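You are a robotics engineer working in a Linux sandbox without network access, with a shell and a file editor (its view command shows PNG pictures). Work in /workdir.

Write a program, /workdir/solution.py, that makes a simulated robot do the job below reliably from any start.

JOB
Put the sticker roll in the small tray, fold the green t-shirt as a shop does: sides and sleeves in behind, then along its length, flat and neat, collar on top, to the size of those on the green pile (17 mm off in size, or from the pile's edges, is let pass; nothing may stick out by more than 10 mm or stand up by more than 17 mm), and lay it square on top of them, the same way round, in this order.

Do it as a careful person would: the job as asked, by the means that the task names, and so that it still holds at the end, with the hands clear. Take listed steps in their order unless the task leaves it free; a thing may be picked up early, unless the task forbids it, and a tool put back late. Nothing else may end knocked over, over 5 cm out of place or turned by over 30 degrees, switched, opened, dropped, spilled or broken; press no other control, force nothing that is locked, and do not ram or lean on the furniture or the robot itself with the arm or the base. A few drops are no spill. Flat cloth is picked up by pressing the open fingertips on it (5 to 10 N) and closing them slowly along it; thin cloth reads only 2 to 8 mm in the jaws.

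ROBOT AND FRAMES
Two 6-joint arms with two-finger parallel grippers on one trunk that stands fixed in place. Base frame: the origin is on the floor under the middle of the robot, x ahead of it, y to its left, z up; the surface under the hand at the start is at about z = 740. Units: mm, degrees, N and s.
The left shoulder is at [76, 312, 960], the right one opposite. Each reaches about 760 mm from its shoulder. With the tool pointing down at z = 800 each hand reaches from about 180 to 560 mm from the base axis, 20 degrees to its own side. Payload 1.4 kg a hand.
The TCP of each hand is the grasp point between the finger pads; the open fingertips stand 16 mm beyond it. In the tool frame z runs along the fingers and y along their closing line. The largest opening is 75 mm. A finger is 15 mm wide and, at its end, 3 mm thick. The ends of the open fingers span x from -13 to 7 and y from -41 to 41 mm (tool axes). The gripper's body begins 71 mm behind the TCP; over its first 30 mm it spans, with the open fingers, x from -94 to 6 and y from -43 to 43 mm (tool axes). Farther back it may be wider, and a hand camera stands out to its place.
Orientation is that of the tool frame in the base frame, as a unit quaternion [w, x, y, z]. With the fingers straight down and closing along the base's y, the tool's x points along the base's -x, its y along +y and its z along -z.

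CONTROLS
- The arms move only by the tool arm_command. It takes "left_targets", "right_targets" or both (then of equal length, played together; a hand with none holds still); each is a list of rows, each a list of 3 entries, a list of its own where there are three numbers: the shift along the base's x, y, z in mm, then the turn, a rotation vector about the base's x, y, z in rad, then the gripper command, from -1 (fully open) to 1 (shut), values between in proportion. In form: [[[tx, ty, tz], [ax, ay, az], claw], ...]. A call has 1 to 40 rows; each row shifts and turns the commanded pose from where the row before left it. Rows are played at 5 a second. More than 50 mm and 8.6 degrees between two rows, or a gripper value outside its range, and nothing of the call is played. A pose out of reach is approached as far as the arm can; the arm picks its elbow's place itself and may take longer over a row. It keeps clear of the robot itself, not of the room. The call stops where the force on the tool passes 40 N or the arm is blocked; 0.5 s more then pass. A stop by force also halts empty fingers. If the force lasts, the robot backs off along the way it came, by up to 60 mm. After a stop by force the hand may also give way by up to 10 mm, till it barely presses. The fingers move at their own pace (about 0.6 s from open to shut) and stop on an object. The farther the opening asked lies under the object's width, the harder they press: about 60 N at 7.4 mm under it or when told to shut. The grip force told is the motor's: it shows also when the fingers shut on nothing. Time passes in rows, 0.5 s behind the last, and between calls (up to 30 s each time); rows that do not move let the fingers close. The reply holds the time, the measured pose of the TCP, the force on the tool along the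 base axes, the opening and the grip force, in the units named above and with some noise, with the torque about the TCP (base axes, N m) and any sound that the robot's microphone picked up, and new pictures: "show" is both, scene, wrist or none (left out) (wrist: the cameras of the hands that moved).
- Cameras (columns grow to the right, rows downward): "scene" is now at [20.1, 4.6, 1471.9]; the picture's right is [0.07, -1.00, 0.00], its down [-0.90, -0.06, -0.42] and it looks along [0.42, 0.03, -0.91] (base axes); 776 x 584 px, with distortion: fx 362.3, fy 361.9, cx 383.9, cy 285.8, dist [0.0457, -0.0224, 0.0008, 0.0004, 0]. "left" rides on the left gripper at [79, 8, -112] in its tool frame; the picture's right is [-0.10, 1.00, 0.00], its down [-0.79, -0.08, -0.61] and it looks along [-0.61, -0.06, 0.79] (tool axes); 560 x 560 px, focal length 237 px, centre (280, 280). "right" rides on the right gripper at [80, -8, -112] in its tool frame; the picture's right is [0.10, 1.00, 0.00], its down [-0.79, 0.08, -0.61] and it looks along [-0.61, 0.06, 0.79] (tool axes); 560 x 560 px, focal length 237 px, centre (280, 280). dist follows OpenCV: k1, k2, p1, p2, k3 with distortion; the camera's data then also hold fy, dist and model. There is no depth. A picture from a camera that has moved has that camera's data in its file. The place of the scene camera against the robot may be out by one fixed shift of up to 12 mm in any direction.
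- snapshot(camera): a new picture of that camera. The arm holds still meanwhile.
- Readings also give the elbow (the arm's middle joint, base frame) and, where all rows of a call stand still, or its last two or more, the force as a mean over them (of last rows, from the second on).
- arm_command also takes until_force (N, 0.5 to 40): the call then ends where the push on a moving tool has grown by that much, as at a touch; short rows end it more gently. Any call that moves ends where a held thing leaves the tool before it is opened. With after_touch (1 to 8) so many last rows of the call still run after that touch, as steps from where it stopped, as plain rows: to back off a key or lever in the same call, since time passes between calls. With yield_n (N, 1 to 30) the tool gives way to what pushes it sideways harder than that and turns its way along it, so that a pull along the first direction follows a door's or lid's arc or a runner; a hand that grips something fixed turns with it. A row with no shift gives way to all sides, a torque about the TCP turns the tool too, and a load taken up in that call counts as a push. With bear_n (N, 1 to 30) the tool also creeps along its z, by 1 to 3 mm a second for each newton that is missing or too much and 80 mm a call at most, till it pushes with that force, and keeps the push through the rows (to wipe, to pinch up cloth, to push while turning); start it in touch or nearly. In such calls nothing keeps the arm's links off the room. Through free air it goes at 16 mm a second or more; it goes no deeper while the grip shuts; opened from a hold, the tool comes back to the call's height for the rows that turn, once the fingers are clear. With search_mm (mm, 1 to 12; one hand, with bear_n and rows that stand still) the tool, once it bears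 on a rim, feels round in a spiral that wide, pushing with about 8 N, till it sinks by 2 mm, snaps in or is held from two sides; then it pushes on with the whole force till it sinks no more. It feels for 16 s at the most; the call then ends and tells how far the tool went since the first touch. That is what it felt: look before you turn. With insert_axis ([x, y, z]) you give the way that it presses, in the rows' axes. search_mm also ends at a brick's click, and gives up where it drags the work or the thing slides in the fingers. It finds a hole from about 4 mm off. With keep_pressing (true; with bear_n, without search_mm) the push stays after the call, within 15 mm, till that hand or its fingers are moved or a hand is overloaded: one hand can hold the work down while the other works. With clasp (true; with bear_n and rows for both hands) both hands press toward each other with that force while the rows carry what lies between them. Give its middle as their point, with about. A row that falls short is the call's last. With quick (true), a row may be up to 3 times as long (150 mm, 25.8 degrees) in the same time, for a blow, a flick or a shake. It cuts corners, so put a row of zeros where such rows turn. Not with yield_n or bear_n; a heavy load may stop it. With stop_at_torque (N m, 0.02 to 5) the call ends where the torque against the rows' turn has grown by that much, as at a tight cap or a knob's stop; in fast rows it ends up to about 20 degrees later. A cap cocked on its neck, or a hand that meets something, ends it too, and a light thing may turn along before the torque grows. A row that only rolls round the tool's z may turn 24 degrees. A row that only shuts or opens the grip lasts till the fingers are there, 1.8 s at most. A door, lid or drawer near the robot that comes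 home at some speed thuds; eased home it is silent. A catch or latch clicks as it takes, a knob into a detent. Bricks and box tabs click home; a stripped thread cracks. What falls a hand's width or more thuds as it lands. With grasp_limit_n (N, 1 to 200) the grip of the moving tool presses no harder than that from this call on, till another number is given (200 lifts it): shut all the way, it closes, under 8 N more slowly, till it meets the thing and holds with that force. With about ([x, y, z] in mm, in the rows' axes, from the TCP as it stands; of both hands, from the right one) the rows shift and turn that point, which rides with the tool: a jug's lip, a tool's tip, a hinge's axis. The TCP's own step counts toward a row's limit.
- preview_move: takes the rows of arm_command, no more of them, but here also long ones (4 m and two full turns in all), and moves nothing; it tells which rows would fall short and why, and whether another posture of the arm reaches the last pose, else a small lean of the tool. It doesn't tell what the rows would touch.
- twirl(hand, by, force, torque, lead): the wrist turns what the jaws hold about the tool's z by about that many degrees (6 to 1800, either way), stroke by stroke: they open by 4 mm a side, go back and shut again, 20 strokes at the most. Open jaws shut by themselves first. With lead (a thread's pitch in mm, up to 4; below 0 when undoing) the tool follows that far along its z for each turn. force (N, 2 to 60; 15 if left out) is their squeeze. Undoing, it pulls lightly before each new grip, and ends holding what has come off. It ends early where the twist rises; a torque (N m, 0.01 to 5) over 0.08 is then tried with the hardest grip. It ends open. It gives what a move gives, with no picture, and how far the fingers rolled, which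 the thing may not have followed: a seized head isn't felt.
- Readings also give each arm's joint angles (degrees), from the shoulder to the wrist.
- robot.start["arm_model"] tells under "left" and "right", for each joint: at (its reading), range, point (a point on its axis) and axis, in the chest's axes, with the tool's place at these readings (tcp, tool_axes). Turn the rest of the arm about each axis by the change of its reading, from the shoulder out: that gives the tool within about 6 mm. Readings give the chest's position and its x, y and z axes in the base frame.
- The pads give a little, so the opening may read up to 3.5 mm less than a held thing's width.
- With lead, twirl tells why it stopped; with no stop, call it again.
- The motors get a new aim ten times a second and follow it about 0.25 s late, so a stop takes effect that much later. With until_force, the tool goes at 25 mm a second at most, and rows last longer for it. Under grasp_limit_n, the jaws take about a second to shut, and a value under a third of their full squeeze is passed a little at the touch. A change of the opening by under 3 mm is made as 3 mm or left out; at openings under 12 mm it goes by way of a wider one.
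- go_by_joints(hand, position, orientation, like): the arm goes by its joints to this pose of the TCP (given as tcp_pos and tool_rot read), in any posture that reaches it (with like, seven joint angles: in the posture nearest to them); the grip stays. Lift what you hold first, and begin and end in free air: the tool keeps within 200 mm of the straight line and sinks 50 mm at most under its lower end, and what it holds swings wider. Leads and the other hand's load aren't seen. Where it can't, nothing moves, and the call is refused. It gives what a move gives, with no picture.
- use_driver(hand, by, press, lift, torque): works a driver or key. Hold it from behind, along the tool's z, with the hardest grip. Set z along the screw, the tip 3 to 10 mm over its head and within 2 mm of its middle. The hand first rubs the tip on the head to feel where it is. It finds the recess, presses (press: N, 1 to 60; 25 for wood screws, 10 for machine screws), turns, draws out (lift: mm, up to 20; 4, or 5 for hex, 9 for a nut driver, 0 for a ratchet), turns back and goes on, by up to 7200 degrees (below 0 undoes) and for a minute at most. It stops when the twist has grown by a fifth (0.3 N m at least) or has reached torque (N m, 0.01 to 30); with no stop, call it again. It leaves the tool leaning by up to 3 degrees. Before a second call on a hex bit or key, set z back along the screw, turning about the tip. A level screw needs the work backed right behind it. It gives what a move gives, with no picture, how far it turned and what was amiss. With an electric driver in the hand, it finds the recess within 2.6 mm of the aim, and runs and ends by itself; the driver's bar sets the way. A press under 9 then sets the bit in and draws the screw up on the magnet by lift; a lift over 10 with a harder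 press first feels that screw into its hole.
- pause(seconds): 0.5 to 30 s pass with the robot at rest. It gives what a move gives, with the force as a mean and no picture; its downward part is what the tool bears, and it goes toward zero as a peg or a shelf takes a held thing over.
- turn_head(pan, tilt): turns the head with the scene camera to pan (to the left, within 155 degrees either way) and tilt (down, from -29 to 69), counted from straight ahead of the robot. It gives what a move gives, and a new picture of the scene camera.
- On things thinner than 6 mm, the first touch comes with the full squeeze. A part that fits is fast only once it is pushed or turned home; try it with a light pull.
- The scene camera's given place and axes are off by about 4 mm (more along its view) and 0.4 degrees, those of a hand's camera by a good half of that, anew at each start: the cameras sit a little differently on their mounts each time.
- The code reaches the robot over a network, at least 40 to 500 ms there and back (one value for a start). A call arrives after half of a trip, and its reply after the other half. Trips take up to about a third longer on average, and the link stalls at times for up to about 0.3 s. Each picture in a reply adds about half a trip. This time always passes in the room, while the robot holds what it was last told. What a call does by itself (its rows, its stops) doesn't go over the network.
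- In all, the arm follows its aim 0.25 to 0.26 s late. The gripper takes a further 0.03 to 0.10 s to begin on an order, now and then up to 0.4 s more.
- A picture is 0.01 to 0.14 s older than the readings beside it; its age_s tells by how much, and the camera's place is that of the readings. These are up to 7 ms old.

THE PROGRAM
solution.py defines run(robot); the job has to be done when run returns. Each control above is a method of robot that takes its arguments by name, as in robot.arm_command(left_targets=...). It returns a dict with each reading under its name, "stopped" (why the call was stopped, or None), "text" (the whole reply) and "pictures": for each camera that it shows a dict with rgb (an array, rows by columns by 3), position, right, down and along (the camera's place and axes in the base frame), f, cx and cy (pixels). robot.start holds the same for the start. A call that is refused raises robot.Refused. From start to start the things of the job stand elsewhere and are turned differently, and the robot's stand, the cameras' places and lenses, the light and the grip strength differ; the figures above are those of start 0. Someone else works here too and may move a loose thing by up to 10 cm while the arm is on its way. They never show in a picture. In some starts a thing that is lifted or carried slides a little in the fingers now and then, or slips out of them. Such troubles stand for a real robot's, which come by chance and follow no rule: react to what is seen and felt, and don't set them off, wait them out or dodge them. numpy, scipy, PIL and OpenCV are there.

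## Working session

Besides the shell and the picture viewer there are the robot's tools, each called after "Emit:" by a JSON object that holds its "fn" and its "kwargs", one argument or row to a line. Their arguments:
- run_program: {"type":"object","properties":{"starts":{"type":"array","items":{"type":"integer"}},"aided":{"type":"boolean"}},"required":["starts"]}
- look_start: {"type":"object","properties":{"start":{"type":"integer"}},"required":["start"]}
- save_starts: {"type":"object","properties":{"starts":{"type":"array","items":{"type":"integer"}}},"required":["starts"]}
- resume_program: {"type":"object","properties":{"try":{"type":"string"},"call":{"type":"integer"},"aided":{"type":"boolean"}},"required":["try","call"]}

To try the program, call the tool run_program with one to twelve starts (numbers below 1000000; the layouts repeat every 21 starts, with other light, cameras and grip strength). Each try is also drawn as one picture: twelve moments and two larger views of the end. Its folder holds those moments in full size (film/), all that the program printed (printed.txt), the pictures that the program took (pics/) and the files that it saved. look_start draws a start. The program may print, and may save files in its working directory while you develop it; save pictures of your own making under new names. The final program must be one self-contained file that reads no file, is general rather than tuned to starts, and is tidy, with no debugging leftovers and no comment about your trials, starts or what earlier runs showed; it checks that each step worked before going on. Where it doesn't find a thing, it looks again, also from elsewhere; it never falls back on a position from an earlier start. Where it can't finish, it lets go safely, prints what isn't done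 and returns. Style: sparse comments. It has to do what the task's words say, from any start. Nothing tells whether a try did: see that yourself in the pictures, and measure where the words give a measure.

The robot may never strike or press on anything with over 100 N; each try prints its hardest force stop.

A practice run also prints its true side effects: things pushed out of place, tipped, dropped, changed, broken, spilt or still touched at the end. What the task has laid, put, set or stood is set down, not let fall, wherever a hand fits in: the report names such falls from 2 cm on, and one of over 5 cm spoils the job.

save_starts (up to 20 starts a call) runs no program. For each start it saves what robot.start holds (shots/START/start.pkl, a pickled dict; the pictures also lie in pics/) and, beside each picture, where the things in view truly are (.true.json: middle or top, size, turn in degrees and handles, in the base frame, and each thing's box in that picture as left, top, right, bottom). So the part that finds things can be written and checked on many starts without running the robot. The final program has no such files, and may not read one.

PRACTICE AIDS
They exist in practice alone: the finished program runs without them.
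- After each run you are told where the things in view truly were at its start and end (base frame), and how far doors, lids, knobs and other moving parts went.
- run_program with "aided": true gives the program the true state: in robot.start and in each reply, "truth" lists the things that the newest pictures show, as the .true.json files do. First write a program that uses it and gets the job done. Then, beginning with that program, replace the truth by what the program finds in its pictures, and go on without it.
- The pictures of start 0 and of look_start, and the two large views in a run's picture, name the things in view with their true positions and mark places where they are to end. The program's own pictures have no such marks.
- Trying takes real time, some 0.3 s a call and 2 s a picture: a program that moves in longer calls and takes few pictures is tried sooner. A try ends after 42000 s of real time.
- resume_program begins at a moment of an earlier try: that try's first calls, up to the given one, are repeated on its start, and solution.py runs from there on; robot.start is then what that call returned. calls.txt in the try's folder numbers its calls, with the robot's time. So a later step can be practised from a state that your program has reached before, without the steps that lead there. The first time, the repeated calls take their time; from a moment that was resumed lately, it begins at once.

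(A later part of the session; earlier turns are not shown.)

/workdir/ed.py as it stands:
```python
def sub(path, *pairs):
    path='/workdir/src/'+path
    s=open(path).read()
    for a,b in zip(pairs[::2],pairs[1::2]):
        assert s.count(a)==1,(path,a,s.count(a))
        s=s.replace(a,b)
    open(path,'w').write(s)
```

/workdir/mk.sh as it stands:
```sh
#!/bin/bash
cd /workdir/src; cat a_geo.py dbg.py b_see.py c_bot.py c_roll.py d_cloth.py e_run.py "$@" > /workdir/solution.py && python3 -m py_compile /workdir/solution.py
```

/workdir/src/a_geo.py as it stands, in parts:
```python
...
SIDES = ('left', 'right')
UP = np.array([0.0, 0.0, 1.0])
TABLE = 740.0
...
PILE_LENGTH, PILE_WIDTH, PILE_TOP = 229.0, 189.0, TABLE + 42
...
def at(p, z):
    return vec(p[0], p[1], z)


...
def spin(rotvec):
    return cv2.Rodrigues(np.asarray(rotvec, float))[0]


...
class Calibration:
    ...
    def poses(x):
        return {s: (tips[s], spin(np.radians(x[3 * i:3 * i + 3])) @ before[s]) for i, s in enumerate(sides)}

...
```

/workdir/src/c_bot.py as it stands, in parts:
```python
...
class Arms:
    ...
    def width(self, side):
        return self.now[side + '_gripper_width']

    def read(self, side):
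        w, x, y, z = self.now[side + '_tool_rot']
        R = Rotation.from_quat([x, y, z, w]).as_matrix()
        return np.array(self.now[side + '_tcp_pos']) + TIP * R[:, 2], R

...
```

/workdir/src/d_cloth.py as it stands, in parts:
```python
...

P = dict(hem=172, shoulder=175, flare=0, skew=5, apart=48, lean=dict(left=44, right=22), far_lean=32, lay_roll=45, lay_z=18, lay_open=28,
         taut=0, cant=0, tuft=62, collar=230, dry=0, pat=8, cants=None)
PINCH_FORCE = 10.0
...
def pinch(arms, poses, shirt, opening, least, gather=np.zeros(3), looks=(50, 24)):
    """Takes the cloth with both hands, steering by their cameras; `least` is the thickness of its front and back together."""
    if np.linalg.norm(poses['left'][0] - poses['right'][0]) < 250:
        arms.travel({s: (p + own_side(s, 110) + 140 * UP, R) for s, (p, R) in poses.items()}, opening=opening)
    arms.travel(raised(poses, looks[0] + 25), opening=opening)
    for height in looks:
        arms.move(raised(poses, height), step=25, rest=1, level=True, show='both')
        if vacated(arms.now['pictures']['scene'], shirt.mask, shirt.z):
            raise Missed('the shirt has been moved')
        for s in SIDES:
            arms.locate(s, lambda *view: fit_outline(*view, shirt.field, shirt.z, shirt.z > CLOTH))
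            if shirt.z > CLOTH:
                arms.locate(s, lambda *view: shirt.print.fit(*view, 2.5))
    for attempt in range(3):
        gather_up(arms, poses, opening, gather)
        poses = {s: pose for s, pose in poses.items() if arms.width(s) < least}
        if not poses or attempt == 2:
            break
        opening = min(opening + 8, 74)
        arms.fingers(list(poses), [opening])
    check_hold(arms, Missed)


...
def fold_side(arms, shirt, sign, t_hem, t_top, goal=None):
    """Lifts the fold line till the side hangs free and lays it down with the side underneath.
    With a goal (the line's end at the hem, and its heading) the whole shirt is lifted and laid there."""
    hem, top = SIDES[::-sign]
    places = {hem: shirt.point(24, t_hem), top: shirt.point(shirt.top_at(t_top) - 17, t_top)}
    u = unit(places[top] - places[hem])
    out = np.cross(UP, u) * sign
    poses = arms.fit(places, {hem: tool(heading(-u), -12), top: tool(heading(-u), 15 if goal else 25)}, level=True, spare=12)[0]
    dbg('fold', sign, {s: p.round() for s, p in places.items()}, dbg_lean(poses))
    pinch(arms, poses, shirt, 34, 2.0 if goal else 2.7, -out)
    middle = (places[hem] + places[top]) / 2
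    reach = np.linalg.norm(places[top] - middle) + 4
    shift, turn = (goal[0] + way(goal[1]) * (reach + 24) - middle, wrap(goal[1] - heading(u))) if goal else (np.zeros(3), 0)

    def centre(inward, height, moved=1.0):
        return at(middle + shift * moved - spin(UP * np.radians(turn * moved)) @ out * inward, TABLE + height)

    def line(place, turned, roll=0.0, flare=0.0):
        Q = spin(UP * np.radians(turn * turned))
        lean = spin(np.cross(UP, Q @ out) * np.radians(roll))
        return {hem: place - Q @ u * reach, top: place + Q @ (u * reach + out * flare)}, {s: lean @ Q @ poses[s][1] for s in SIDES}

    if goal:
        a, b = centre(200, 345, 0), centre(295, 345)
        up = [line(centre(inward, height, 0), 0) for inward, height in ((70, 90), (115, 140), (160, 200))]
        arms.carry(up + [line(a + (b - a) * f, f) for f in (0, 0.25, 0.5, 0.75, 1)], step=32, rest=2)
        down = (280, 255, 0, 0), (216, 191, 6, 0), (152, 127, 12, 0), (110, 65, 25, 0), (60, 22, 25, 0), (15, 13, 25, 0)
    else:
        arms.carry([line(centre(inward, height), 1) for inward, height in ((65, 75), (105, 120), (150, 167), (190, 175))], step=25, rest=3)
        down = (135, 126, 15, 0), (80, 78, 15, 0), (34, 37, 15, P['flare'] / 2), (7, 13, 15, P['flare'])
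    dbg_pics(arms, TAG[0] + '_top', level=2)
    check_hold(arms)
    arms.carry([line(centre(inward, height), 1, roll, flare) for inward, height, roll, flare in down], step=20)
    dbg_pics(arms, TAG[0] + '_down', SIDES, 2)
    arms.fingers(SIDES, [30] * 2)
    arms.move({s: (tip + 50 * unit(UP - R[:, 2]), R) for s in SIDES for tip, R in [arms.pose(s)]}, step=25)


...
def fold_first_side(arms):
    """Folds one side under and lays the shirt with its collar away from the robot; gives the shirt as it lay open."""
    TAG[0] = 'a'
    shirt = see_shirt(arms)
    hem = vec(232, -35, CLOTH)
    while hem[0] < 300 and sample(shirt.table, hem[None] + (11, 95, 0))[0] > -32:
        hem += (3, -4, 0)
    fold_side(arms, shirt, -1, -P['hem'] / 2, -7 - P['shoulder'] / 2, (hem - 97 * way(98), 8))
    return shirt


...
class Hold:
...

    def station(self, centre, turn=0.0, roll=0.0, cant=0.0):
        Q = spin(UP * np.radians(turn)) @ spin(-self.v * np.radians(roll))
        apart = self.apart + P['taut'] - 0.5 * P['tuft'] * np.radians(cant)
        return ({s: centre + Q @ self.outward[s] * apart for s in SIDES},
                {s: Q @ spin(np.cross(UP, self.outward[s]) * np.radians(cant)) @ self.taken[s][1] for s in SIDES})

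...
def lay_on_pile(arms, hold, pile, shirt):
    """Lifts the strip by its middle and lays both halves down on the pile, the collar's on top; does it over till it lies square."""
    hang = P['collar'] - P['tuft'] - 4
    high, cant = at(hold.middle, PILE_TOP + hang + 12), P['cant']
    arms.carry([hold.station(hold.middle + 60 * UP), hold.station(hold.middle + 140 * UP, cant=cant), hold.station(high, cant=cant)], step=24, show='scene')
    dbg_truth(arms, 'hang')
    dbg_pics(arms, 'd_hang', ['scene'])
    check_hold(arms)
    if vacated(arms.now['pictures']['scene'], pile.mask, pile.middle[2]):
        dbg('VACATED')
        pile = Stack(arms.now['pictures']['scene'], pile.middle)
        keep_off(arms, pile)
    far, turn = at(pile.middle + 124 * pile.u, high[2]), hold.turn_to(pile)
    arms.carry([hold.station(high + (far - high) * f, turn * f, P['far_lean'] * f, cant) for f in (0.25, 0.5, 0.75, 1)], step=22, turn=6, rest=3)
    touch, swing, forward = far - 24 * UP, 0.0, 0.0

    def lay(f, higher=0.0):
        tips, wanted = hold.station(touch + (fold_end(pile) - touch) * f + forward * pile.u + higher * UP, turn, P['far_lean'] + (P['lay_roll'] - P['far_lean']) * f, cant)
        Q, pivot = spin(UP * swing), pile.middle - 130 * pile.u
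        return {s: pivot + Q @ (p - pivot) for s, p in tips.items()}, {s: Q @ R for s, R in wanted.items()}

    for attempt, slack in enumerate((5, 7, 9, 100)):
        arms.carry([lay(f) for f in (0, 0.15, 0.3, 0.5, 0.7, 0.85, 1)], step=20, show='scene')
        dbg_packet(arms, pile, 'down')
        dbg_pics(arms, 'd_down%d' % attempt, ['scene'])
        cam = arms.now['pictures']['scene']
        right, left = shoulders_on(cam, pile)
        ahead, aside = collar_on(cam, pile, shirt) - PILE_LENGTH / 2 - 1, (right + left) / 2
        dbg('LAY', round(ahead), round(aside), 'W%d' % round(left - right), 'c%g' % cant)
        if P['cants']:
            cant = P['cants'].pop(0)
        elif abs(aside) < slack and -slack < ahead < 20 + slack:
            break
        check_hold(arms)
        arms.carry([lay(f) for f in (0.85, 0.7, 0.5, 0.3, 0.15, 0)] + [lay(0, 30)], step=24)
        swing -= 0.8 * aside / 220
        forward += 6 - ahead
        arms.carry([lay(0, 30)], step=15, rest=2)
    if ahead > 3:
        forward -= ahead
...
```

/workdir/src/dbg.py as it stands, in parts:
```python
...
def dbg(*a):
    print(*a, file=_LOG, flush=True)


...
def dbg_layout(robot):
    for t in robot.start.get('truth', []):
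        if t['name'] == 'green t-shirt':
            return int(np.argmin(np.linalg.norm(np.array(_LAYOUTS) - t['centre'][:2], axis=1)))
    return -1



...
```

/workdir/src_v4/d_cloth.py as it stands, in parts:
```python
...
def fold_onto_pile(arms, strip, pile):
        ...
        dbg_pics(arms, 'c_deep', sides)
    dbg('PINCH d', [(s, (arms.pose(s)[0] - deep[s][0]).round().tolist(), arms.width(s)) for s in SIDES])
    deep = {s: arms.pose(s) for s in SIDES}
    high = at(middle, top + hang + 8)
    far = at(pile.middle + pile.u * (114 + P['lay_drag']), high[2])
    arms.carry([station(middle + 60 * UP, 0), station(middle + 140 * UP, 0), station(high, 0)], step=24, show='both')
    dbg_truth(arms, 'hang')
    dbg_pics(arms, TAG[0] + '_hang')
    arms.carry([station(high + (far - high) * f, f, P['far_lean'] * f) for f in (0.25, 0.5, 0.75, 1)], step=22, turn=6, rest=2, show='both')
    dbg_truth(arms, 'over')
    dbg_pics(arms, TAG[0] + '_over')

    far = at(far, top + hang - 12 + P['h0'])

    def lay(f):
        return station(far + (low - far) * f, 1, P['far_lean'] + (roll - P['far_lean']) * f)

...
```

```bash
cd /workdir && cat src/c_bot.py src/c_roll.py; cat sum.py; cat fake.py
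```

```text
# ---------------------------------------------------------------- moving

GAZES = (0, 60), (0, 60), (-15, 62), (15, 62), (0, 50), (0, 68)


def claw(mm):
    return float(np.clip(1 - mm / 37.5, -1, 1))


def trailing(side, lag, before, after, gain=1.0):
    """The angles by which friction keeps the joints behind their command after a move, and what that makes at the fingertips."""
    J = joint_motions(side, *after)
    motion = np.linalg.lstsq(J, np.r_[after[0] - before[0], turn_between(after[1], before[1])], rcond=None)[0]
    lag = np.clip(lag + gain * motion, -FRICTION, FRICTION)
    return lag, J @ lag


def homeward(side, tip):
    """The orientation with the fingers down and the camera toward the shoulder."""
    return tool(heading(SHOULDER[side] - tip))


class Arms:
    """Moves the fingertips in the scene camera's frame, allowing for each arm's last measured error."""

    def __init__(self, robot):
        self.robot = robot
        self.now = robot.start
        self.grip = {s: 1.0 if self.now[s + '_gripper_force'] > 20 else claw(self.width(s)) for s in SIDES}
        self.calibration = Calibration()
        self.blocks = {}
        self.gaze = None
        self.aim = {s: self.read(s) for s in SIDES}
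        self.lag = {s: np.zeros(6) for s in SIDES}

    def width(self, side):
        return self.now[side + '_gripper_width']

    def read(self, side):
        w, x, y, z = self.now[side + '_tool_rot']
        R = Rotation.from_quat([x, y, z, w]).as_matrix()
        return np.array(self.now[side + '_tcp_pos']) + TIP * R[:, 2], R

    def pose(self, side):
        tip, R = self.read(side)
        error = self.calibration.error(side, tip, R)
        return tip + error[:3], spin(error[3:]) @ R

    def camera(self, side):
        """The hand camera's newest picture, with its true place."""
        tip, R = self.read(side)
        return moved(self.now['pictures'].get(side) or self.picture(side), tip, self.calibration.error(side, tip, R, True))

    def fit(self, tips, wanted, before=None, **options):
        errors = {s: self.calibration.error(s, tips[s], (before or wanted)[s]) for s in tips}
        return fit_hands(tips, wanted, errors, self.blocks.values(), before, **options)

    def ground(self, p, margin):
        """Height of the tallest thing within this margin of the place."""
        return max([TABLE] + [top[2] for top, u, length, width in self.blocks.values()
                              if abs((p - top) @ u) < length / 2 + margin and abs((p - top) @ np.cross(UP, u)) < width / 2 + margin])

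    def play(self, rows, **options):
        """Plays the rows and tells how many of them were completed."""
        count = len(next(iter(rows.values())))
        show = options.pop('show', None)
        for i in range(0, count, 40):
            extra = {'show': show} if show and i + 40 >= count else {}
            self.now = self.robot.arm_command(**{s + '_targets': r[i:i + 40] for s, r in rows.items()}, **options, **extra)
            cut = self.now['stopped'] or ''.join(re.findall(r'out of reach.*', self.now['text']))
            for s, part in rows.items():
                for shift, turn, self.grip[s] in part[i:i + 40]:
                    tip, R = self.aim[s]
                    self.aim[s] = tip + shift + TIP * (spin(turn) @ R - R)[:, 2], spin(turn) @ R
                    self.lag[s] = trailing(s, self.lag[s], (tip, R), self.aim[s])[0]
                if cut:
                    self.lag[s] = np.zeros(6)
                    self.recall(s)
            if cut:
                dbg_state(self, rows, options)
                return i + int((re.findall(r'row (\d+)', cut) or [1])[0]) - 1
        dbg_state(self, rows, options)
        return count

    def recall(self, side):
        """Reckons the commanded pose from the reading, where the robot has changed it by itself."""
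        seen = self.read(side)
        self.aim[side] = as_read(*seen, -joint_motions(side, *seen) @ self.lag[side])

    def rows(self, route, step, turn, opening):
        """Rows through the poses of the route, and the number of rows up to each pose."""
        state, lag, reached, ends = dict(self.aim), dict(self.lag), {s: self.read(s) for s in SIDES}, []
        rows = {s: [] for s in route[0]}
        for poses in route:
            legs = {}
            for s, pose in poses.items():
                goal = as_read(*pose, self.calibration.error(s, *pose))
                lag[s], lead = trailing(s, lag[s], reached[s], goal, 4)
                (tip0, R0), (tip, R) = state[s], as_read(*goal, -lead)
                state[s], reached[s] = (tip, R), goal
                legs[s] = tip - TIP * R[:, 2] - tip0 + TIP * R0[:, 2], turn_between(R, R0)
            n = int(max(max(np.linalg.norm(d) / step, np.degrees(np.linalg.norm(r)) / turn) for d, r in legs.values())) + 1
            for s, (d, r) in legs.items():
                rows[s] += [[(d / n).tolist(), (r / n).tolist(), self.grip[s] if opening is None else claw(opening)]] * n
            ends.append(len(rows[s]))
        return rows, ends

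    def carry(self, stations, step=45.0, turn=8.0, opening=None, level=False, rest=0, **options):
        """stations: for each one the fingertips' places and the orientations wanted there."""
        for spare in (8, 13, 19, 26):
            before, route = {s: self.pose(s)[1] for s in stations[0][0]}, []
            for tips, wanted in stations:
                poses, lack = self.fit(tips, wanted, before, level=level, spare=spare)
                if lack > 0:
                    dbg('  lack %.1f' % lack, spare, {s: t.round() for s, t in tips.items()})
                dbg_off(poses, wanted)
                before = {s: R for s, (_, R) in poses.items()}
                route.append(poses)
            rows, ends = self.rows(route, step, turn, opening)
            preview = self.robot.preview_move(**{s + '_targets': r[:40] for s, r in rows.items()})['text']
            if spare < 26 and 'fall short' in preview:
                dbg('  preview', spare, preview[:260])
                continue
            rows = {s: r + [[[0, 0, 0], [0, 0, 0], r[-1][2]]] * rest for s, r in rows.items()}
            done = self.play(rows, **options)
            dbg('    miss', [(self.pose(s)[0] - p).round().astype(int).tolist() for s, (p, _) in route[-1].items()])
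            if done >= ends[-1] or 'until_force' in options:
                return
            if 'force' in (self.now['stopped'] or ''):
                raise Failed('a hand met something on its way')
            stations = [station for station, end in zip(stations, ends) if end > done]
        raise Failed('a place is out of reach')

    def move(self, poses, **options):
        self.carry([({s: p for s, (p, _) in poses.items()}, {s: R for s, (_, R) in poses.items()})], **options)

    def trace(self, side, tips, R, **options):
        self.carry([({side: tip}, {side: R}) for tip in tips], **options)

    def travel(self, poses, **options):
        """Through free air, the wrists turning the way that their joints allow."""
        legs = {}
        for s, (tip, R) in poses.items():
            tip0, R0 = self.pose(s)
            legs[s] = tip0, tip, turn_between(homeward(s, tip0).T @ R0, np.eye(3)), turn_between(homeward(s, tip).T @ R, np.eye(3))
        n = int(max(max(np.linalg.norm(b - a) / 88, np.degrees(np.linalg.norm(q - p)) / 22) for a, b, p, q in legs.values())) + 1
        stations = []
        for f in np.arange(1, n + 1) / n:
            tips = {s: a + (b - a) * f for s, (a, b, _, _) in legs.items()}
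            stations.append((tips, {s: homeward(s, tips[s]) @ spin(p + (q - p) * f) for s, (_, _, p, q) in legs.items()}))
        self.carry(stations, **options)

    def nudge(self, motions, openings, **options):
        """Moves the command of each hand by a shift of its fingertips and a turn, in one row for each opening."""
        rows = {}
        for s, m in motions.items():
            m = np.r_[m, 0, 0, 0][:6] / len(openings)
            shift = m[:3] - TIP * np.cross(m[3:], self.read(s)[1][:, 2])
            rows[s] = [[shift.tolist(), m[3:].tolist(), claw(mm)] for mm in openings]
        self.play(rows, **options)

    def fingers(self, sides, openings, **options):
        self.nudge({s: np.zeros(3) for s in sides}, openings, **options)

    def picture(self, camera):
        return self.robot.snapshot(camera=camera)['pictures'][camera]

    def locate(self, side, measure):
        """Improves the calibration by what the hand's camera shows; tells whether the landmark was seen."""
        tip, R = self.read(side)
        found = measure(self.now['pictures'].get(side) or self.picture(side), tip, self.calibration.error(side, tip, R, True))
        if found:
            self.calibration.add(side, tip, R, *found)
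        return bool(found)

    def touched(self, side, z):
        """Improves the calibration by the known height of what the fingertips bear on."""
        tip, R = self.read(side)
        for _ in range(3):
            self.calibration.add(side, tip, R, np.eye(6)[2:3], vec(z - tip[2]), False)

    def park(self, sides=SIDES):
        goal = {s: vec(230, 520 * np.sign(SHOULDER[s][1]), 930) for s in sides}
        sides = [s for s in sides if np.linalg.norm(self.pose(s)[0] - goal[s]) > 40]
        if not sides:
            return
        now = {s: self.pose(s) for s in sides}
        if any(tip[2] < 860 for tip, _ in now.values()):
            self.move({s: (at(tip + 40 * unit(at(SHOULDER[s] - tip, 0)) * (tip[0] > 420), max(tip[2], 880)), R) for s, (tip, R) in now.items()})
        if len(now) == 2 and np.linalg.norm(now['left'][0] - now['right'][0]) < 300:
            self.move({s: (self.pose(s)[0] + way(90) * 90 * np.sign(SHOULDER[s][1]), self.pose(s)[1]) for s in sides})
        self.travel({s: (goal[s], tool(180 + 10 * np.sign(goal[s][1]))) for s in sides})

    def look(self, find):
        """What `find` makes of a picture of the scene camera with the arms aside, from other directions too if need be."""
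        self.park()
        for pan, tilt in GAZES:
            if (pan, tilt) != self.gaze:
                self.now, self.gaze = self.robot.turn_head(pan=pan, tilt=tilt), (pan, tilt)
            try:
                cam = self.picture('scene')
                dbg_pic('map' + TAG[0], cam)
                return find(cam)
            except Failed as e:
                dbg('LOOK failed', e)
                trouble = e
        raise trouble

    def set_down(self):
        """Lowers what the hands hold, lets it go and takes them away."""
        holding = {s: self.pose(s) for s in SIDES if self.grip[s] > 0.9 and self.width(s) > 1}
        try:
            if holding:
                drop = max(0, min(tip[2] - self.ground(tip, 30) - 25 for tip, _ in holding.values()))
                self.move({s: (tip - drop * UP, R) for s, (tip, R) in holding.items()}, step=15)
        except (Failed, self.robot.Refused) as e:
            print(f'Could not lower the hands all the way: {e}.')
        self.fingers(SIDES, [70], grasp_limit_n=200)
        self.park()


# ---------------------------------------------------------------- the roll

ROLL_HEIGHT, TRAY_SIDE, TRAY_RIM, TRAY_FLOOR = 28.0, 110.0, TABLE + 22, TABLE + 4


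def window(near, reach):
    return (GRID, GRID_SHAPE) if near is None else (near[:2] - reach, (2 * reach, 2 * reach))


def find_roll(cam, near=None):
    """Place of the roll, whose top is a yellow ring round a dark hole; None if it does not show."""
    corner, shape = window(near, 170)
    r, g, b = cv2.split(top_view(cam, TABLE + 1 + ROLL_HEIGHT, corner, shape).astype(np.float32))
    yellow = np.maximum(np.minimum(r, 1.4 * g - 0.4 * r) - b, 0)
    radius = np.hypot(*np.mgrid[-38:39, -38:39])
    bands = [np.float32((radius >= inner) & (radius < outer)) for inner, outer in ((0, 8), (15, 23), (31, 38))]
    hole, ring, around = (cv2.filter2D(np.dstack([yellow, g]), -1, band / band.sum()) for band in bands)
    score = (np.maximum(ring - np.maximum(hole, around), 0) / (ring + 50)).mean(2) * np.minimum(ring[..., 0] / 40, 1)
    best = np.unravel_index(score.argmax(), shape)
    dbg('  roll score %.2f' % score[best])
    if score[best] < (0.22 if near is None else 0.15):
        return None
    dark = np.argwhere(yellow + g < (ring[best] + hole[best]).mean())
    return at(corner + dark[np.linalg.norm(dark - best, axis=1) < 18].mean(0), TABLE)


def find_tray(cam, near=None):
    """Middle of the tray's floor; None if the whole tray does not show."""
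    corner, shape = window(near, 210)
    colours = Colours(top_view(cam, (TABLE + TRAY_RIM) / 2, corner, shape), 1.5)
    for part in map(hull, blobs(opened(colours.blue, 2), 3500)):
        middle, size, _ = cv2.minAreaRect(np.argwhere(part).astype(np.float32))
        on_table = colours.wood[grow(part, 16) & ~grow(part, 7)].mean()
        dbg('  tray', np.round(size), part.sum(), round(on_table, 2))
        if min(size) > TRAY_SIDE - 10 and max(size) < TRAY_SIDE + 55 and on_table > (0.6 if near is None else 0.3):
            return at(corner + middle, TRAY_FLOOR)
    return None


def take_roll(arms, side, place, lean, cloth):
    """Grips the roll across, steering by the hand's camera; gives the fingertips' place from its foot, in tool axes."""
    def over(height, **options):
        R = tool(heading(SHOULDER[side] - place), lean)
        arms.move({side: (place + height * UP + R @ vec(3, 0, 9), R)}, level=True, rest=1, **options)

    arms.travel({side: (place + 130 * UP, tool(heading(SHOULDER[side] - place), lean))}, opening=75, rest=1, show='wrist')
    arms.locate(side, lambda *view: fit_outline(*view, distance_field(cloth), CLOTH, False))
    for look in range(5):
        dbg_pics(arms, 'r_look%d' % look, [side])
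        seen = find_roll(arms.camera(side), place)
        if seen is None:
            raise Failed('the hand does not see the roll')
        off, place = np.linalg.norm(seen - place), seen
        dbg('ROLL', side, place.round(), round(off))
        if look and off < 12:
            break
        over(70, show='wrist')
    else:
        raise Failed('the roll does not stay in its place')
    over(52)
    over(20, step=14, show='wrist')
    dbg_pics(arms, 'r_at', [side])
    arms.fingers([side], [0], grasp_limit_n=20)
    dbg_roll(arms, 'grip')
    if not 42 < arms.width(side) < 58:
        raise Failed('the fingers missed the roll')
    tip, R = arms.pose(side)
    return (tip - place) @ R


def bring_roll(arms, side, held, goal, lean):
    """Carries the roll level to above the goal."""
    tip, R = arms.pose(side)
    start = tip - R @ held
    stations = []
    for f in np.linspace(0, 1, int(np.linalg.norm(goal - start) / 60) + 2):
        p = start + (goal - start) * f
        R = tool(heading(SHOULDER[side] - p), lean)
        stations.append(({side: at(p, max(TRAY_RIM, arms.ground(p, 95)) + 18) + R @ held}, {side: R}))
    arms.carry(stations, step=32, level=True, rest=1)
    dbg_roll(arms, 'brought')
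    if arms.width(side) < 35:
        raise Failed('the roll slipped out of the fingers')


def set_roll(arms, side, held, goal):
    R = arms.pose(side)[1]
    arms.move({side: (goal - 3 * UP + R @ held, R)}, step=11, level=True, rest=1, show='wrist')
    dbg_pics(arms, 'r_set', [side])
    dbg_roll(arms, 'set')


class Scene:
    """All the things of the job before the folding."""

    def __init__(self, cam):
        layout = Layout(cam)
        if len(layout.parts) < 2:
            raise Failed('the shirt and the pile do not both show')
        self.cloth = layout.parts[0]
        self.pile = Stack(cam, points(layout.parts[1]).mean(0))
        self.roll, self.tray = find_roll(cam), find_tray(cam)
        dbg('SCENE', self.roll, self.tray, self.pile.middle)
        if self.roll is None or self.tray is None:
            raise Failed('the roll and the tray do not both show')


def in_tray(roll, tray):
    return roll is not None and tray is not None and np.linalg.norm((roll - tray)[:2]) < 36


def keep_off(arms, pile, tray=None):
    arms.blocks['pile'] = at(pile.middle, pile.middle[2] + 4), pile.u, PILE_LENGTH, PILE_WIDTH
    if tray is not None:
        arms.blocks['tray'] = tray + ROLL_HEIGHT * UP, way(0), TRAY_SIDE, TRAY_SIDE


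def stow_roll(arms):
    """Puts the roll in the tray; where no hand reaches both, one passes it on by way of the table's middle."""
    for _ in range(8):
        scene = arms.look(Scene)
        keep_off(arms, scene.pile, scene.tray)
        if in_tray(scene.roll, scene.tray):
            return scene
        reach = {s: np.linalg.norm((np.array([scene.roll, scene.tray]) - SHOULDER[s])[:, :2], axis=1) for s in SIDES}
        side = min(SIDES, key=lambda s: reach[s].max())
        direct = reach[side].max() < 720 and (reach[side][0] < 620 or reach[side][0] == min(r[0] for r in reach.values()))
        if direct:
            goal = scene.tray
        else:
            side = min(SIDES, key=lambda s: reach[s][0])
            goal = at(min(points(grow(scene.cloth, -50))[::7], key=lambda p: np.hypot(p[0] - 440, p[1] - 40)), CLOTH)
        lean = float(np.interp(max(reach[side][0], np.linalg.norm((goal - SHOULDER[side])[:2])), (460, 600, 720), (0, 28, 50)))
        try:
            held = take_roll(arms, side, scene.roll, lean, scene.cloth)
            bring_roll(arms, side, held, goal, lean)
            if direct:
                dbg_pics(arms, 'r_tray', [side])
                seen = find_tray(arms.camera(side), goal)
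                dbg('TRAY', goal.round(), seen if seen is None else seen.round())
                if seen is not None and np.linalg.norm(seen - goal) > 25:
                    goal = seen
                    bring_roll(arms, side, held, goal, lean)
            set_roll(arms, side, held, goal)
        except Failed as e:
            print(f'Trying again: {e}.')
        arms.fingers([side], [70], grasp_limit_n=200)
        tip, R = arms.pose(side)
        arms.move({side: (tip + 70 * UP, R)}, step=25)
    raise Failed('the roll could not be brought into the tray')
import sys,glob,re,ast
for d in sorted(glob.glob('runs/%s_*'%sys.argv[1]),key=lambda d:int(re.findall(r'\d+',d)[-1])):
    try: T=open(d+'/log.txt').read()
    except OSError: continue
    T=re.sub(r'np\.float64\(([^)]*)\)',r'\1',T); o=[d.split('_')[-1][5:]]
    for l in T.split('\n'):
        if l.startswith('PARAM'): o.append(re.sub(r"[{}':,]",'',l[l.index('{'):]))
        if l.startswith('PINCH'): o.append('\n  '*(l[6] in 'c')+l[6]+' '+'/'.join(re.findall(r'\], ([\d.]+)\)',l)))
        if l.startswith('STRIP strip'):
            e=ast.literal_eval(l[l.index('[['):l.index(']]')+2]); own=re.findall(r'own (\[\[.*\]\])',l)
            own=ast.literal_eval(own[0]) if own else [[0,0]]*4
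            o.append('w%s sp%s own%s'%([b-a for a,b in e],re.findall(r'spot \[\d+, (-?\d+)',l)[0],[c[1] for c in own]))
        if l.startswith(('LAY','VACATED','LOOK','SQUARE')): o.append(l)
        if l.startswith('END top'):
            C=ast.literal_eval(l[l.index('[['):l.index(']]')+2]); own=ast.literal_eval(re.findall(r'own (\[\[.*?\]\])',l)[0]); tag=re.findall(r'\] (\w) pile',l)[0]
            if len(sys.argv)<3 or tag in sys.argv[2]:
                o.append('\n   %s top%s %s W%d hem%s sl%s n%s'%(tag,l.split()[2][:3],C,C[3][1]-C[2][1],[c[1] for c in own[:2]],[c[1] for c in own[2:]],re.findall(r'neck (\[.*?\])',l)[0]))
        if 'stopped' in l and 'left the tool' not in l: o.append('STOP '+l[l.index('stopped'):][:90])
    o+=['%s%d'%(k,T.count(k)) for k in ('lack ','preview','out of reach') if k in T]
    print(' '.join(o).replace(', ',','))
# kinematic stand-in for the robot: python3 fake.py START
import sys,pickle,os,numpy as np
from vis import load
k=sys.argv[1]
os.makedirs('/tmp/fk',exist_ok=True); os.chdir('/tmp/fk')
exec(open('/workdir/solution.py').read())
class Fake:
    class Refused(Exception): pass
    def __init__(s):
        s.start=pickle.load(open('/workdir/shots/%s/start.pkl'%k,'rb'))
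        l=pickle.load(open('/workdir/layouts.pkl','rb'))[int(k)]
        s.start['truth']=[dict(name='green t-shirt',centre=l['shirt'])]
        s.r={a:b for a,b in s.start.items() if a not in('truth',)}; s.r['stopped']=None; s.r['text']=''
        s.r['pictures']=dict(s.r['pictures'],scene=load('/workdir/runs/015_start%s/map0.png'%k))
    def turn_head(s,**k): return dict(s.r)
    def snapshot(s,**k): return dict(s.r)
    def pause(s,**k): return dict(s.r)
    def preview_move(s,**k): return {'text':''}
    def arm_command(s,**k):
        n=len(k.get('left_targets') or k.get('right_targets')); worst=(0,0,0)
        for i in range(n):
            poses={}
            for side in SIDES:
                w,x,y,z=s.r[side+'_tool_rot']; R=Rotation.from_quat([x,y,z,w]).as_matrix(); p=np.array(s.r[side+'_tcp_pos'])
                if side+'_targets' in k:
                    d,r,c=k[side+'_targets'][i]; p=p+d; R=spin(r)@R
                    x,y,z,w=Rotation.from_matrix(R).as_quat()
                    s.r.update({side+'_tool_rot':[w,x,y,z],side+'_tcp_pos':p,side+'_gripper_width':max(4,(1-c)*37.5)})
                poses[side]=p+TIP*R[:,2],R
            sh=shortfalls(poses,{a:np.zeros(6) for a in SIDES},[],4)
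            worst=max(worst,(round(sh.max(),1),int(sh.argmax()),i))
        s.r['time_s']+=0.2*n+0.8
        if worst[0]>0: dbg('   !! row lack',worst)
        return dict(s.r)
FRICTION*=0
Arms.touched=Arms.locate=lambda *a:True
dbg_pic=lambda *a:None
_setup=dbg_setup
def dbg_setup(r):
    global stow_roll
    _setup(r); stow_roll=dbg_no_roll
_see=see_shirt
def see_shirt(arms,along=None,z=CLOTH):
    sh=_see(arms)
    return sh if along is None else dbg_fake(sh,228,-4,126) if z==CLOTH else dbg_fake(sh,232,-35,87)
_pile=see_pile
def see_pile(arms,near,z=778):
    p=_pile(arms,near); p.middle=at(near,z); keep_off(arms,p); return p
_n=[0]
def shoulders_on(*a):
    _n[0]+=1; return (-105,85) if _n[0]==1 else (-95,95)
collar_on=lambda *a:124
vacated=lambda *a:False
run(Fake())
print(open('log.txt').read())
```

```bash
cd /workdir && cat t44.py && python3 t44.py 2>&1 | tail -30; python3 sum.py 029 f | cut -c1-330
```

```text
import glob,re,ast,sys,numpy as np
out={'a':[],'b':[]}
for d in sorted(glob.glob('runs/%s_*'%sys.argv[1]),key=lambda d:(d[:8],int(re.findall(r'\d+',d)[-1]))):
    try: T=re.sub(r'np\.float64\(([^)]*)\)',r'\1',open(d+'/log.txt').read())
    except OSError: continue
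    L=T.split('\n')
    for tag,H,name in (('a','L','one'),('b','R','strip')):
        I=[i for i,l in enumerate(L) if l.startswith('PINCH '+tag)]; S=[l for l in L if l.startswith('STRIP '+name)]
        if not I or not S or 'own' not in S[0]: continue
        w=[float(x) for l in L[I[0]-4:I[0]+25] if l.startswith(' t') for x in re.findall(H+r' \[.*?\] F\[.*?\] w([-\d.]+)',l)[:1]]
        w=[x for x in w if x<10][:5]
        own=ast.literal_eval(re.findall(r'own (\[\[.*?\]\])',S[0])[0]); e=ast.literal_eval(S[0][S[0].index('[['):S[0].index(']]')+2])
        stop='S' if any('left the tool' in l for l in L[I[0]-4:I[0]]) else ''
        out[tag].append((w[1],w,d[5:].replace('_start','/'),len(I),own[:2],e[0][1]-e[0][0],S[0].split()[-1][:3],stop))
for k,v in out.items():
    print(k,len(v),np.percentile([r[0] for r in v],[5,10,25,50,75,95]))
    for r in sorted(v)[:14]: print('  ',*r[1:])
    print('  high tops',[(r[0],r[2],r[6]) for r in v if int(r[6])>772])
Traceback (most recent call last):
  File "/workdir/t44.py", line 3, in <module>
    for d in sorted(glob.glob('runs/%s_*'%sys.argv[1]),key=lambda d:(d[:8],int(re.findall(r'\d+',d)[-1]))):
                                          ~~~~~~~~^^^
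IndexError: list index out of range
2 shoulder 170 flare 0 hem 180 apart 46 cants None a 3.9/1.8 a 3.9 b 3.9/3.4 w[189,180,174,169,170] sp2 own[42,-43,68,-58] 
  c 5.2/6.3 d 6.9/6.9 LAY 7 1 W186 c0 
   f top815 [[-102,-87],[-114,84],[90,-92],[91,94]] W186 hem[59,-29] sl[54,-46] n[97,6]
3 shoulder 162 flare 10 hem 180 apart 46 cants None a 4.3/2.8 b 3.7/3.7 w[181,164,161,159,164] sp7 own[46,-29,74,-56] 
  c 4.7/6.8 d 6.8/6.8 LAY 9 -14 W181 c0 LAY 6 -4 W186 c0 
   f top812 [[-116,-69],[-98,94],[73,-106],[94,105]] W211 hem[105,-23] sl[35,-58] n[102,7]
4 shoulder 170 flare 0 hem 180 apart 53 cants None a 3.9/3.5 b 3.1/3.5 w[175,163,165,162,159] sp3 own[19,-59,55,-40] 
  c 7.0/7.0 d 7.0/7.0 LAY 4 -6 W204 c0 LAY 6 1 W210 c0 
   f top813 [[-108,-79],[-99,89],[82,-104],[93,106]] W210 hem[78,-24] sl[17,-34] n[100,7]
6 shoulder 162 flare 10 hem 180 apart 53 cants None a 4.1/4.0 b 3.9/3.3 w[182,179,171,164,165] sp7 own[44,-35,79,-46] 
  c 6.7/6.3 d 6.9/8.9 LAY 7 -8 W181 c0 LAY 4 -4 W183 c0 
   f top815 [[-98,-79],[-106,82],[82,-96],[83,103]] W199 hem[93,-38] sl[26,-56] n[97,-8]
7 shoulder 170 flare 0 hem 180 apart 46 cants [3] a 3.1/3.1 b 2.6/3.7 b 3.7 w[195,177,172,165,163] sp-2 own[83,-40,75,-56] 
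  c 6.0/6.6 d 7.0/7.1 LAY 10 -4 W192 c0 LAY 5 -4 W202 c3 
   f top812 [[-114,-82],[-107,93],[88,-98],[91,95]] W193 hem[106,-48] sl[50,-41] n[99,-4]
8 shoulder 162 flare 10 hem 180 apart 46 cants [3] a 2.8/2.1 b 3.5/3.8 w[185,173,168,162,159] sp0 own[53,-29,72,-72] 
  c 4.2/6.3 d 6.6/7.0 LAY 7 -13 W180 c0 LAY 4 -2 W174 c3 
   f top812 [[-103,-73],[-105,88],[87,-85],[93,107]] W192 hem[76,-53] sl[70,-61] n[102,12]
10 shoulder 170 flare 0 hem 180 apart 53 cants [3] a 4.3/4.3 b 4.3/3.5 w[179,174,173,168,172] sp-3 own[30,-28,64,-63] 
  c 6.5/6.8 d 7.0/7.0 LAY 8 0 W196 c0 LAY 9 4 W195 c3 
   f top812 [[-110,-92],[-117,78],[94,-98],[80,108]] W206 hem[61,-19] sl[48,-37] n[100,2]
13 shoulder 162 flare 10 hem 180 apart 53 cants [3] a 2.8/4.1 b 2.5/3.5 b 3.5 w[199,180,178,178,186] sp20 own[62,-42,58,-23] 
  c 4.1/4.1 d 6.4/4.6 LAY -2 4 W205 c0 LAY 8 2 W213 c3 
   f top822 [[-94,-87],[-95,99],[97,-99],[93,97]] W196 hem[67,-63] sl[21,-26] n[110,21] preview3
15 shoulder 170 flare 0 hem 180 apart 46 cants [6] a 4.3/4.0 b 3.2/4.0 w[174,163,168,167,170] sp-1 own[41,-14,78,-50] 
  c 6.8/6.5 d 7.2/7.6 LAY 6 4 W184 c0 LAY 7 -3 W182 c6 
   f top811 [[-102,-92],[-108,80],[88,-95],[84,91]] W186 hem[45,-12] sl[63,-54] n[96,-4]
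16 shoulder 162 flare 10 hem 180 apart 46 cants [6] a 4.3/4.0 b 3.6/3.6 w[177,169,162,157,155] sp0 own[37,-31,73,-67] 
  c 6.1/6.8 d 6.8/6.8 LAY 5 -15 W168 c0 LAY 8 -6 W177 c6 
   f top812 [[-110,-77],[-109,83],[90,-92],[78,106]] W198 hem[77,-41] sl[66,-63] n[100,-2]
17 shoulder 170 flare 0 hem 180 apart 53 cants [6] a 3.1/3.1 b 3.9/3.4 w[183,173,166,159,163] sp5 own[55,-23,77,-59] 
  c 6.1/7.0 d 6.9/7.0 LAY -2 -12 W189 c0 LAY 9 -3 W186 c6 
   f top810 [[-105,-90],[-115,71],[87,-96],[75,110]] W206 hem[92,-27] sl[44,-71] n[97,4]
18 shoulder 162 flare 10 hem 180 apart 53 cants [6] a 4.1/3.8 b 4.1/3.2 w[176,170,164,161,167] sp3 own[32,-25,70,-65] 
  c 6.5/7.0 d 6.8/7.0 LAY 5 -1 W200 c0 LAY 6 2 W205 c6 
   f top814 [[-106,-71],[-98,89],[75,-99],[100,99]] W198 hem[38,-47] sl[33,-52] n[102,13]
```

```bash
cd /workdir && cat pk.py && python3 pk.py 029 end_f 797; python3 t44.py '02[4-9]'
```

```text
# pk.py NNN name [z]: top views in the pile's frame
import sys,glob,re,os,ast
from vis import *
from mont import mont
ims=[];lab=[]
for d in sorted(glob.glob('runs/%s_*'%sys.argv[1]),key=lambda d:int(re.findall(r'\d+',d)[-1])):
  for name in sys.argv[2].split(','):
    f=d+'/'+name+'.png'
    if not os.path.exists(f): continue
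    if 'G' not in globals():
        G={}; exec(open('src/a_geo.py').read()+open('src/b_see.py').read()+'\ndef dbg(*a): pass',G)
    T=open(d+'/log.txt').read(); m=re.findall(r'FRAME (.*)',T)
    if m: x,y,h=map(float,m[-1].split()); mid=np.array([x,y,0]); u=G['way'](h); v=G['way'](h+90)
    else:
        g=d+'/map2b.png' if os.path.exists(d+'/map2b.png') else d+'/map2.png'
        p=G['Stack'](load(g),np.array([420,-330]),778); mid,u,v=p.middle*[1,1,0],p.u,p.v
    c=load(f); k=1.25; S,Tt=np.meshgrid(np.arange(150,-150,-1/k),np.arange(140,-140,-1/k),indexing='ij')
    uv=project(c,mid+S[...,None]*u+Tt[...,None]*v+[0,0,float(sys.argv[3]) if len(sys.argv)>3 else 797]).astype(np.float32)
    im=cv2.remap(c['rgb'],uv[...,0],uv[...,1],cv2.INTER_CUBIC)[:,:,::-1].copy()
    for a in (-114.5,114.5):
        for b in (-94.5,94.5): cv2.drawMarker(im,(int((140-b)*k),int((150-a)*k)),(255,255,255),cv2.MARKER_CROSS,12,1)
    ims.append(im);lab.append(d.split('start')[1]+' '+name)
mont(ims,'pics/m3.png',6,265,lab)
a 45 [3.1  3.24 3.8  4.   4.2  4.4 ]
   [3.0, 2.8, 2.5, 2.8] 029/13 1 [[38, 89], [21, -74]] 223 778 
   [3.5, 2.8, 2.8, 2.8] 029/8 1 [[2, 116], [0, -58]] 240 765 
   [3.1, 3.1, 3.1, 3.1] 029/17 1 [[-10, 128], [2, -60]] 248 763 
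   [3.1, 3.1, 3.1, 3.1] 029/7 1 [[-10, 125], [0, -71]] 242 768 
   [3.2, 3.2, 3.0, 3.0] 025/13 1 [[0, 116], [13, -81]] 246 769 
   [3.3, 3.3, 3.0, 3.0] 026/1 1 [[-3, 117], [8, -92]] 251 765 
   [3.7, 3.7, 3.4, 3.4] 025/3 1 [[-3, 114], [23, -54]] 236 770 
   [3.7, 3.7, 3.5, 3.5] 026/11 1 [[-8, 135], [-6, -73]] 261 767 
   [3.9, 3.7, 3.6, 3.6] 025/7 1 [[-8, 129], [3, -66]] 246 764 
   [3.8, 3.8, 3.4, 3.4] 025/0 1 [[-5, 117], [5, -70]] 245 765 
   [3.8, 3.8, 3.4, 3.4] 025/14 1 [[5, 120], [14, -58]] 250 768 
   [3.8, 3.8, 3.4, 3.4] 026/14 1 [[15, 119], [6, -72]] 255 770 
   [4.1, 3.8, 3.8, 3.8] 024/18 1 [[-2, 121], [5, -67]] 246 765 
   [3.9, 3.9, 3.5, 3.5] 029/4 1 [[-7, 121], [1, -94]] 253 768 
  high tops [(4.1, '026/12', '773'), (2.8, '029/13', '778')]
b 45 [2.64 2.88 3.1  3.6  3.9  4.3 ]
   [2.5, 2.5, 3.5, 3.5, 3.5] 029/13 2 [[5, 62], [24, -42]] 199 775 
   [3.1, 2.5, 4.0, 4.0, 4.0] 025/14 2 [[-8, 41], [8, -28]] 186 765 
   [2.7, 2.6, 3.9, 3.7, 3.7] 029/7 2 [[-14, 83], [0, -40]] 195 764 
   [3.1, 2.8, 2.8, 2.8] 025/8 1 [[0, 10], [3, -27]] 167 765 
   [3.1, 2.8, 2.8, 2.8] 026/3 1 [[-3, 35], [13, -36]] 172 766 
   [3.0, 3.0, 3.0, 2.7] 026/0 1 [[-8, 40], [-1, -43]] 190 765 
   [3.0, 3.0, 3.0, 3.0] 025/17 1 [[-13, 37], [-4, -25]] 169 766 
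   [3.2, 3.0, 3.0, 3.0] 025/10 1 [[-3, 14], [9, -25]] 158 764 
   [3.1, 3.1, 3.1, 3.1] 024/9 1 [[6, 22], [11, -29]] 174 765 
   [3.1, 3.1, 3.1, 3.1] 026/11 1 [[-11, 31], [1, -15]] 175 761 
   [3.4, 3.1, 3.1, 3.1] 025/3 1 [[2, 14], [12, -15]] 160 762 
   [3.5, 3.1, 3.1, 3.1] 029/4 1 [[-14, 19], [6, -59]] 175 768 
   [3.2, 3.2, 3.2, 3.2] 025/7 1 [[-5, 19], [-1, -24]] 165 762 
   [3.2, 3.2, 3.2, 3.2] 029/15 1 [[-22, 41], [-15, -14]] 174 766 
  high tops [(2.5, '029/13', '775')]
```

View /workdir/pics/m3.png

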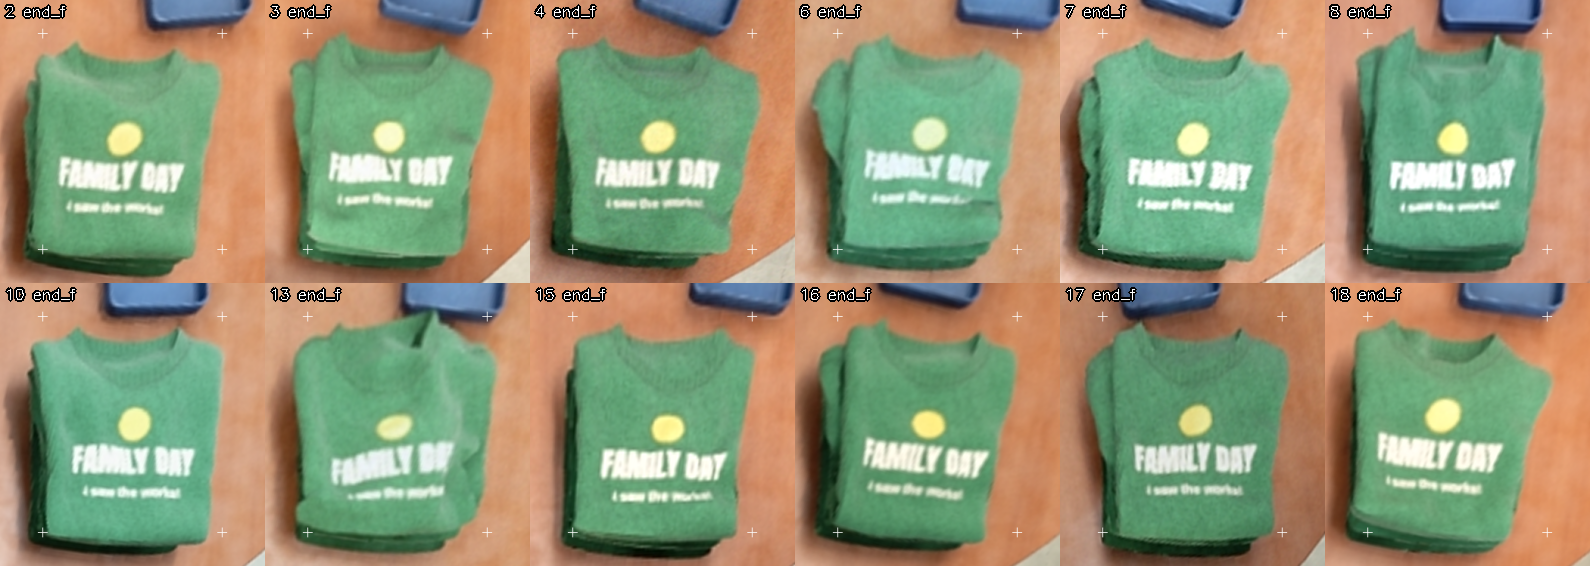

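```bash
cd /workdir && cp -r src src_v7 && cat > /tmp/e.py <<'E'
from ed import sub
sub('d_cloth.py',
"""P = dict(hem=172, shoulder=175, flare=0, skew=5, apart=48,""","""P = dict(open=34, left_hem=86, hem=170, shoulder=171, skew=5, apart=46,""",
"""         taut=0, cant=0, tuft=62, collar=230, dry=0, pat=8, cants=None)""","""         tuft=62, collar=230, pat=8, stretch=4)""",
"""        poses = {s: pose for s, pose in poses.items() if arms.width(s) < least}""",
"""        poses = {s: (tip + 7 * gather, R) for s, (tip, R) in poses.items() if arms.width(s) < least}""",
"""pinch(arms, poses, shirt, 34, 2.0""","""pinch(arms, poses, shirt, P['open'], 2.0""",
"""places[top] - middle) + 4""","""places[top] - middle) + P['stretch']""",
"""@ out * inward, TABLE + height)""","""@ out * (inward + P['open'] / 2 - 17), TABLE + height)""",
"""    def line(place, turned, roll=0.0, flare=0.0):""","""    def line(place, turned, roll=0.0):""",
"""top: place + Q @ (u * reach + out * flare)}""","""top: place + Q @ u * reach}""",
"""(280, 255, 0, 0), (216, 191, 6, 0), (152, 127, 12, 0), (110, 65, 25, 0), (60, 22, 25, 0), (15, 13, 25, 0)""",
"""(280, 255, 0), (216, 191, 6), (152, 127, 12), (110, 65, 25), (60, 22, 25), (15, 13, 25)""",
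"""(135, 126, 15, 0), (80, 78, 15, 0), (34, 37, 15, P['flare'] / 2), (7, 13, 15, P['flare'])""","""(135, 126, 15), (80, 78, 15), (34, 37, 15), (7, 13, 15)""",
"""1, roll, flare) for inward, height, roll, flare in down]""","""1, roll) for inward, height, roll in down]""",
"""-P['hem'] / 2, -7""","""-P['left_hem'], -7""",
"""    def station(self, centre, turn=0.0, roll=0.0, cant=0.0):""","""    def station(self, centre, turn=0.0, roll=0.0):""",
"""        apart = self.apart + P['taut'] - 0.5 * P['tuft'] * np.radians(cant)
        return ({s: centre + Q @ self.outward[s] * apart for s in SIDES},
                {s: Q @ spin(np.cross(UP, self.outward[s]) * np.radians(cant)) @ self.taken[s][1] for s in SIDES})""",
"""        return {s: centre + Q @ self.outward[s] * self.apart for s in SIDES}, {s: Q @ self.taken[s][1] for s in SIDES}""",
"""    high, cant = at(hold.middle, PILE_TOP + hang + 12), P['cant']""","""    high = at(hold.middle, PILE_TOP + hang + 12)""",
"""hold.station(hold.middle + 140 * UP, cant=cant), hold.station(high, cant=cant)]""","""hold.station(hold.middle + 140 * UP), hold.station(high)]""",
"""P['far_lean'] * f, cant)""","""P['far_lean'] * f)""",
"""- P['far_lean']) * f, cant)""","""- P['far_lean']) * f)""",
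""", 'c%g' % cant)
        if P['cants']:
            cant = P['cants'].pop(0)
        elif abs""",""")
        if abs""")
E
python3 - <<'E'
import sys; sys.path.insert(0,'/workdir'); exec(open('/tmp/e.py').read())
E
grep -n "fold_side(arms, shirt" src/d_cloth.py; grep -n "^fold" runs/029_start2/log.txt | cut -c1-250
```

```text
70:def fold_side(arms, shirt, sign, t_hem, t_top, goal=None):
129:    fold_side(arms, shirt, -1, -P['left_hem'], -7 - P['shoulder'] / 2, (hem - 97 * way(98), 8))
138:    fold_side(arms, shirt, 1, shirt.edge_at(40, -1) + P['hem'], shirt.edge_at(370, -1) + P['shoulder'] + 9)
11:fold -1 {'left': array([285., 199., 743.]), 'right': array([ 357., -187.,  743.])} [('l', 101, -12, 0), ('r', 101, 15, 0)]
54:fold 1 {'right': array([247.,  58., 743.]), 'left': array([635., 110., 743.])} [('r', -173, -14, 0), ('l', -174, 31, 0)]
```

```bash
cd /workdir && sed -i "s/left_hem=86/first_hem=89/; s/left_hem/first_hem/" src/d_cloth.py && cat > src/x1.py <<'E'


def dbg_setup(robot):
    k = dbg_layout(robot)
    i = [2, 3, 4, 6, 7, 8, 10, 13, 15, 16, 17, 18].index(k)
    V = dict(open=(34, 42)[i % 2], skew=(5, 8)[i // 2 % 2])
    P.update(V)
    dbg('PARAM', k, V)
E
./mk.sh x1.py && python3 fake.py 3 | tail -5 | cut -c1-200 && python3 fake.py 4 | grep -c "" 
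```

```text
    miss [[0, 0, 0]]
END no truth
  emblem 62
BACK 0 0 4 172 216

199
```

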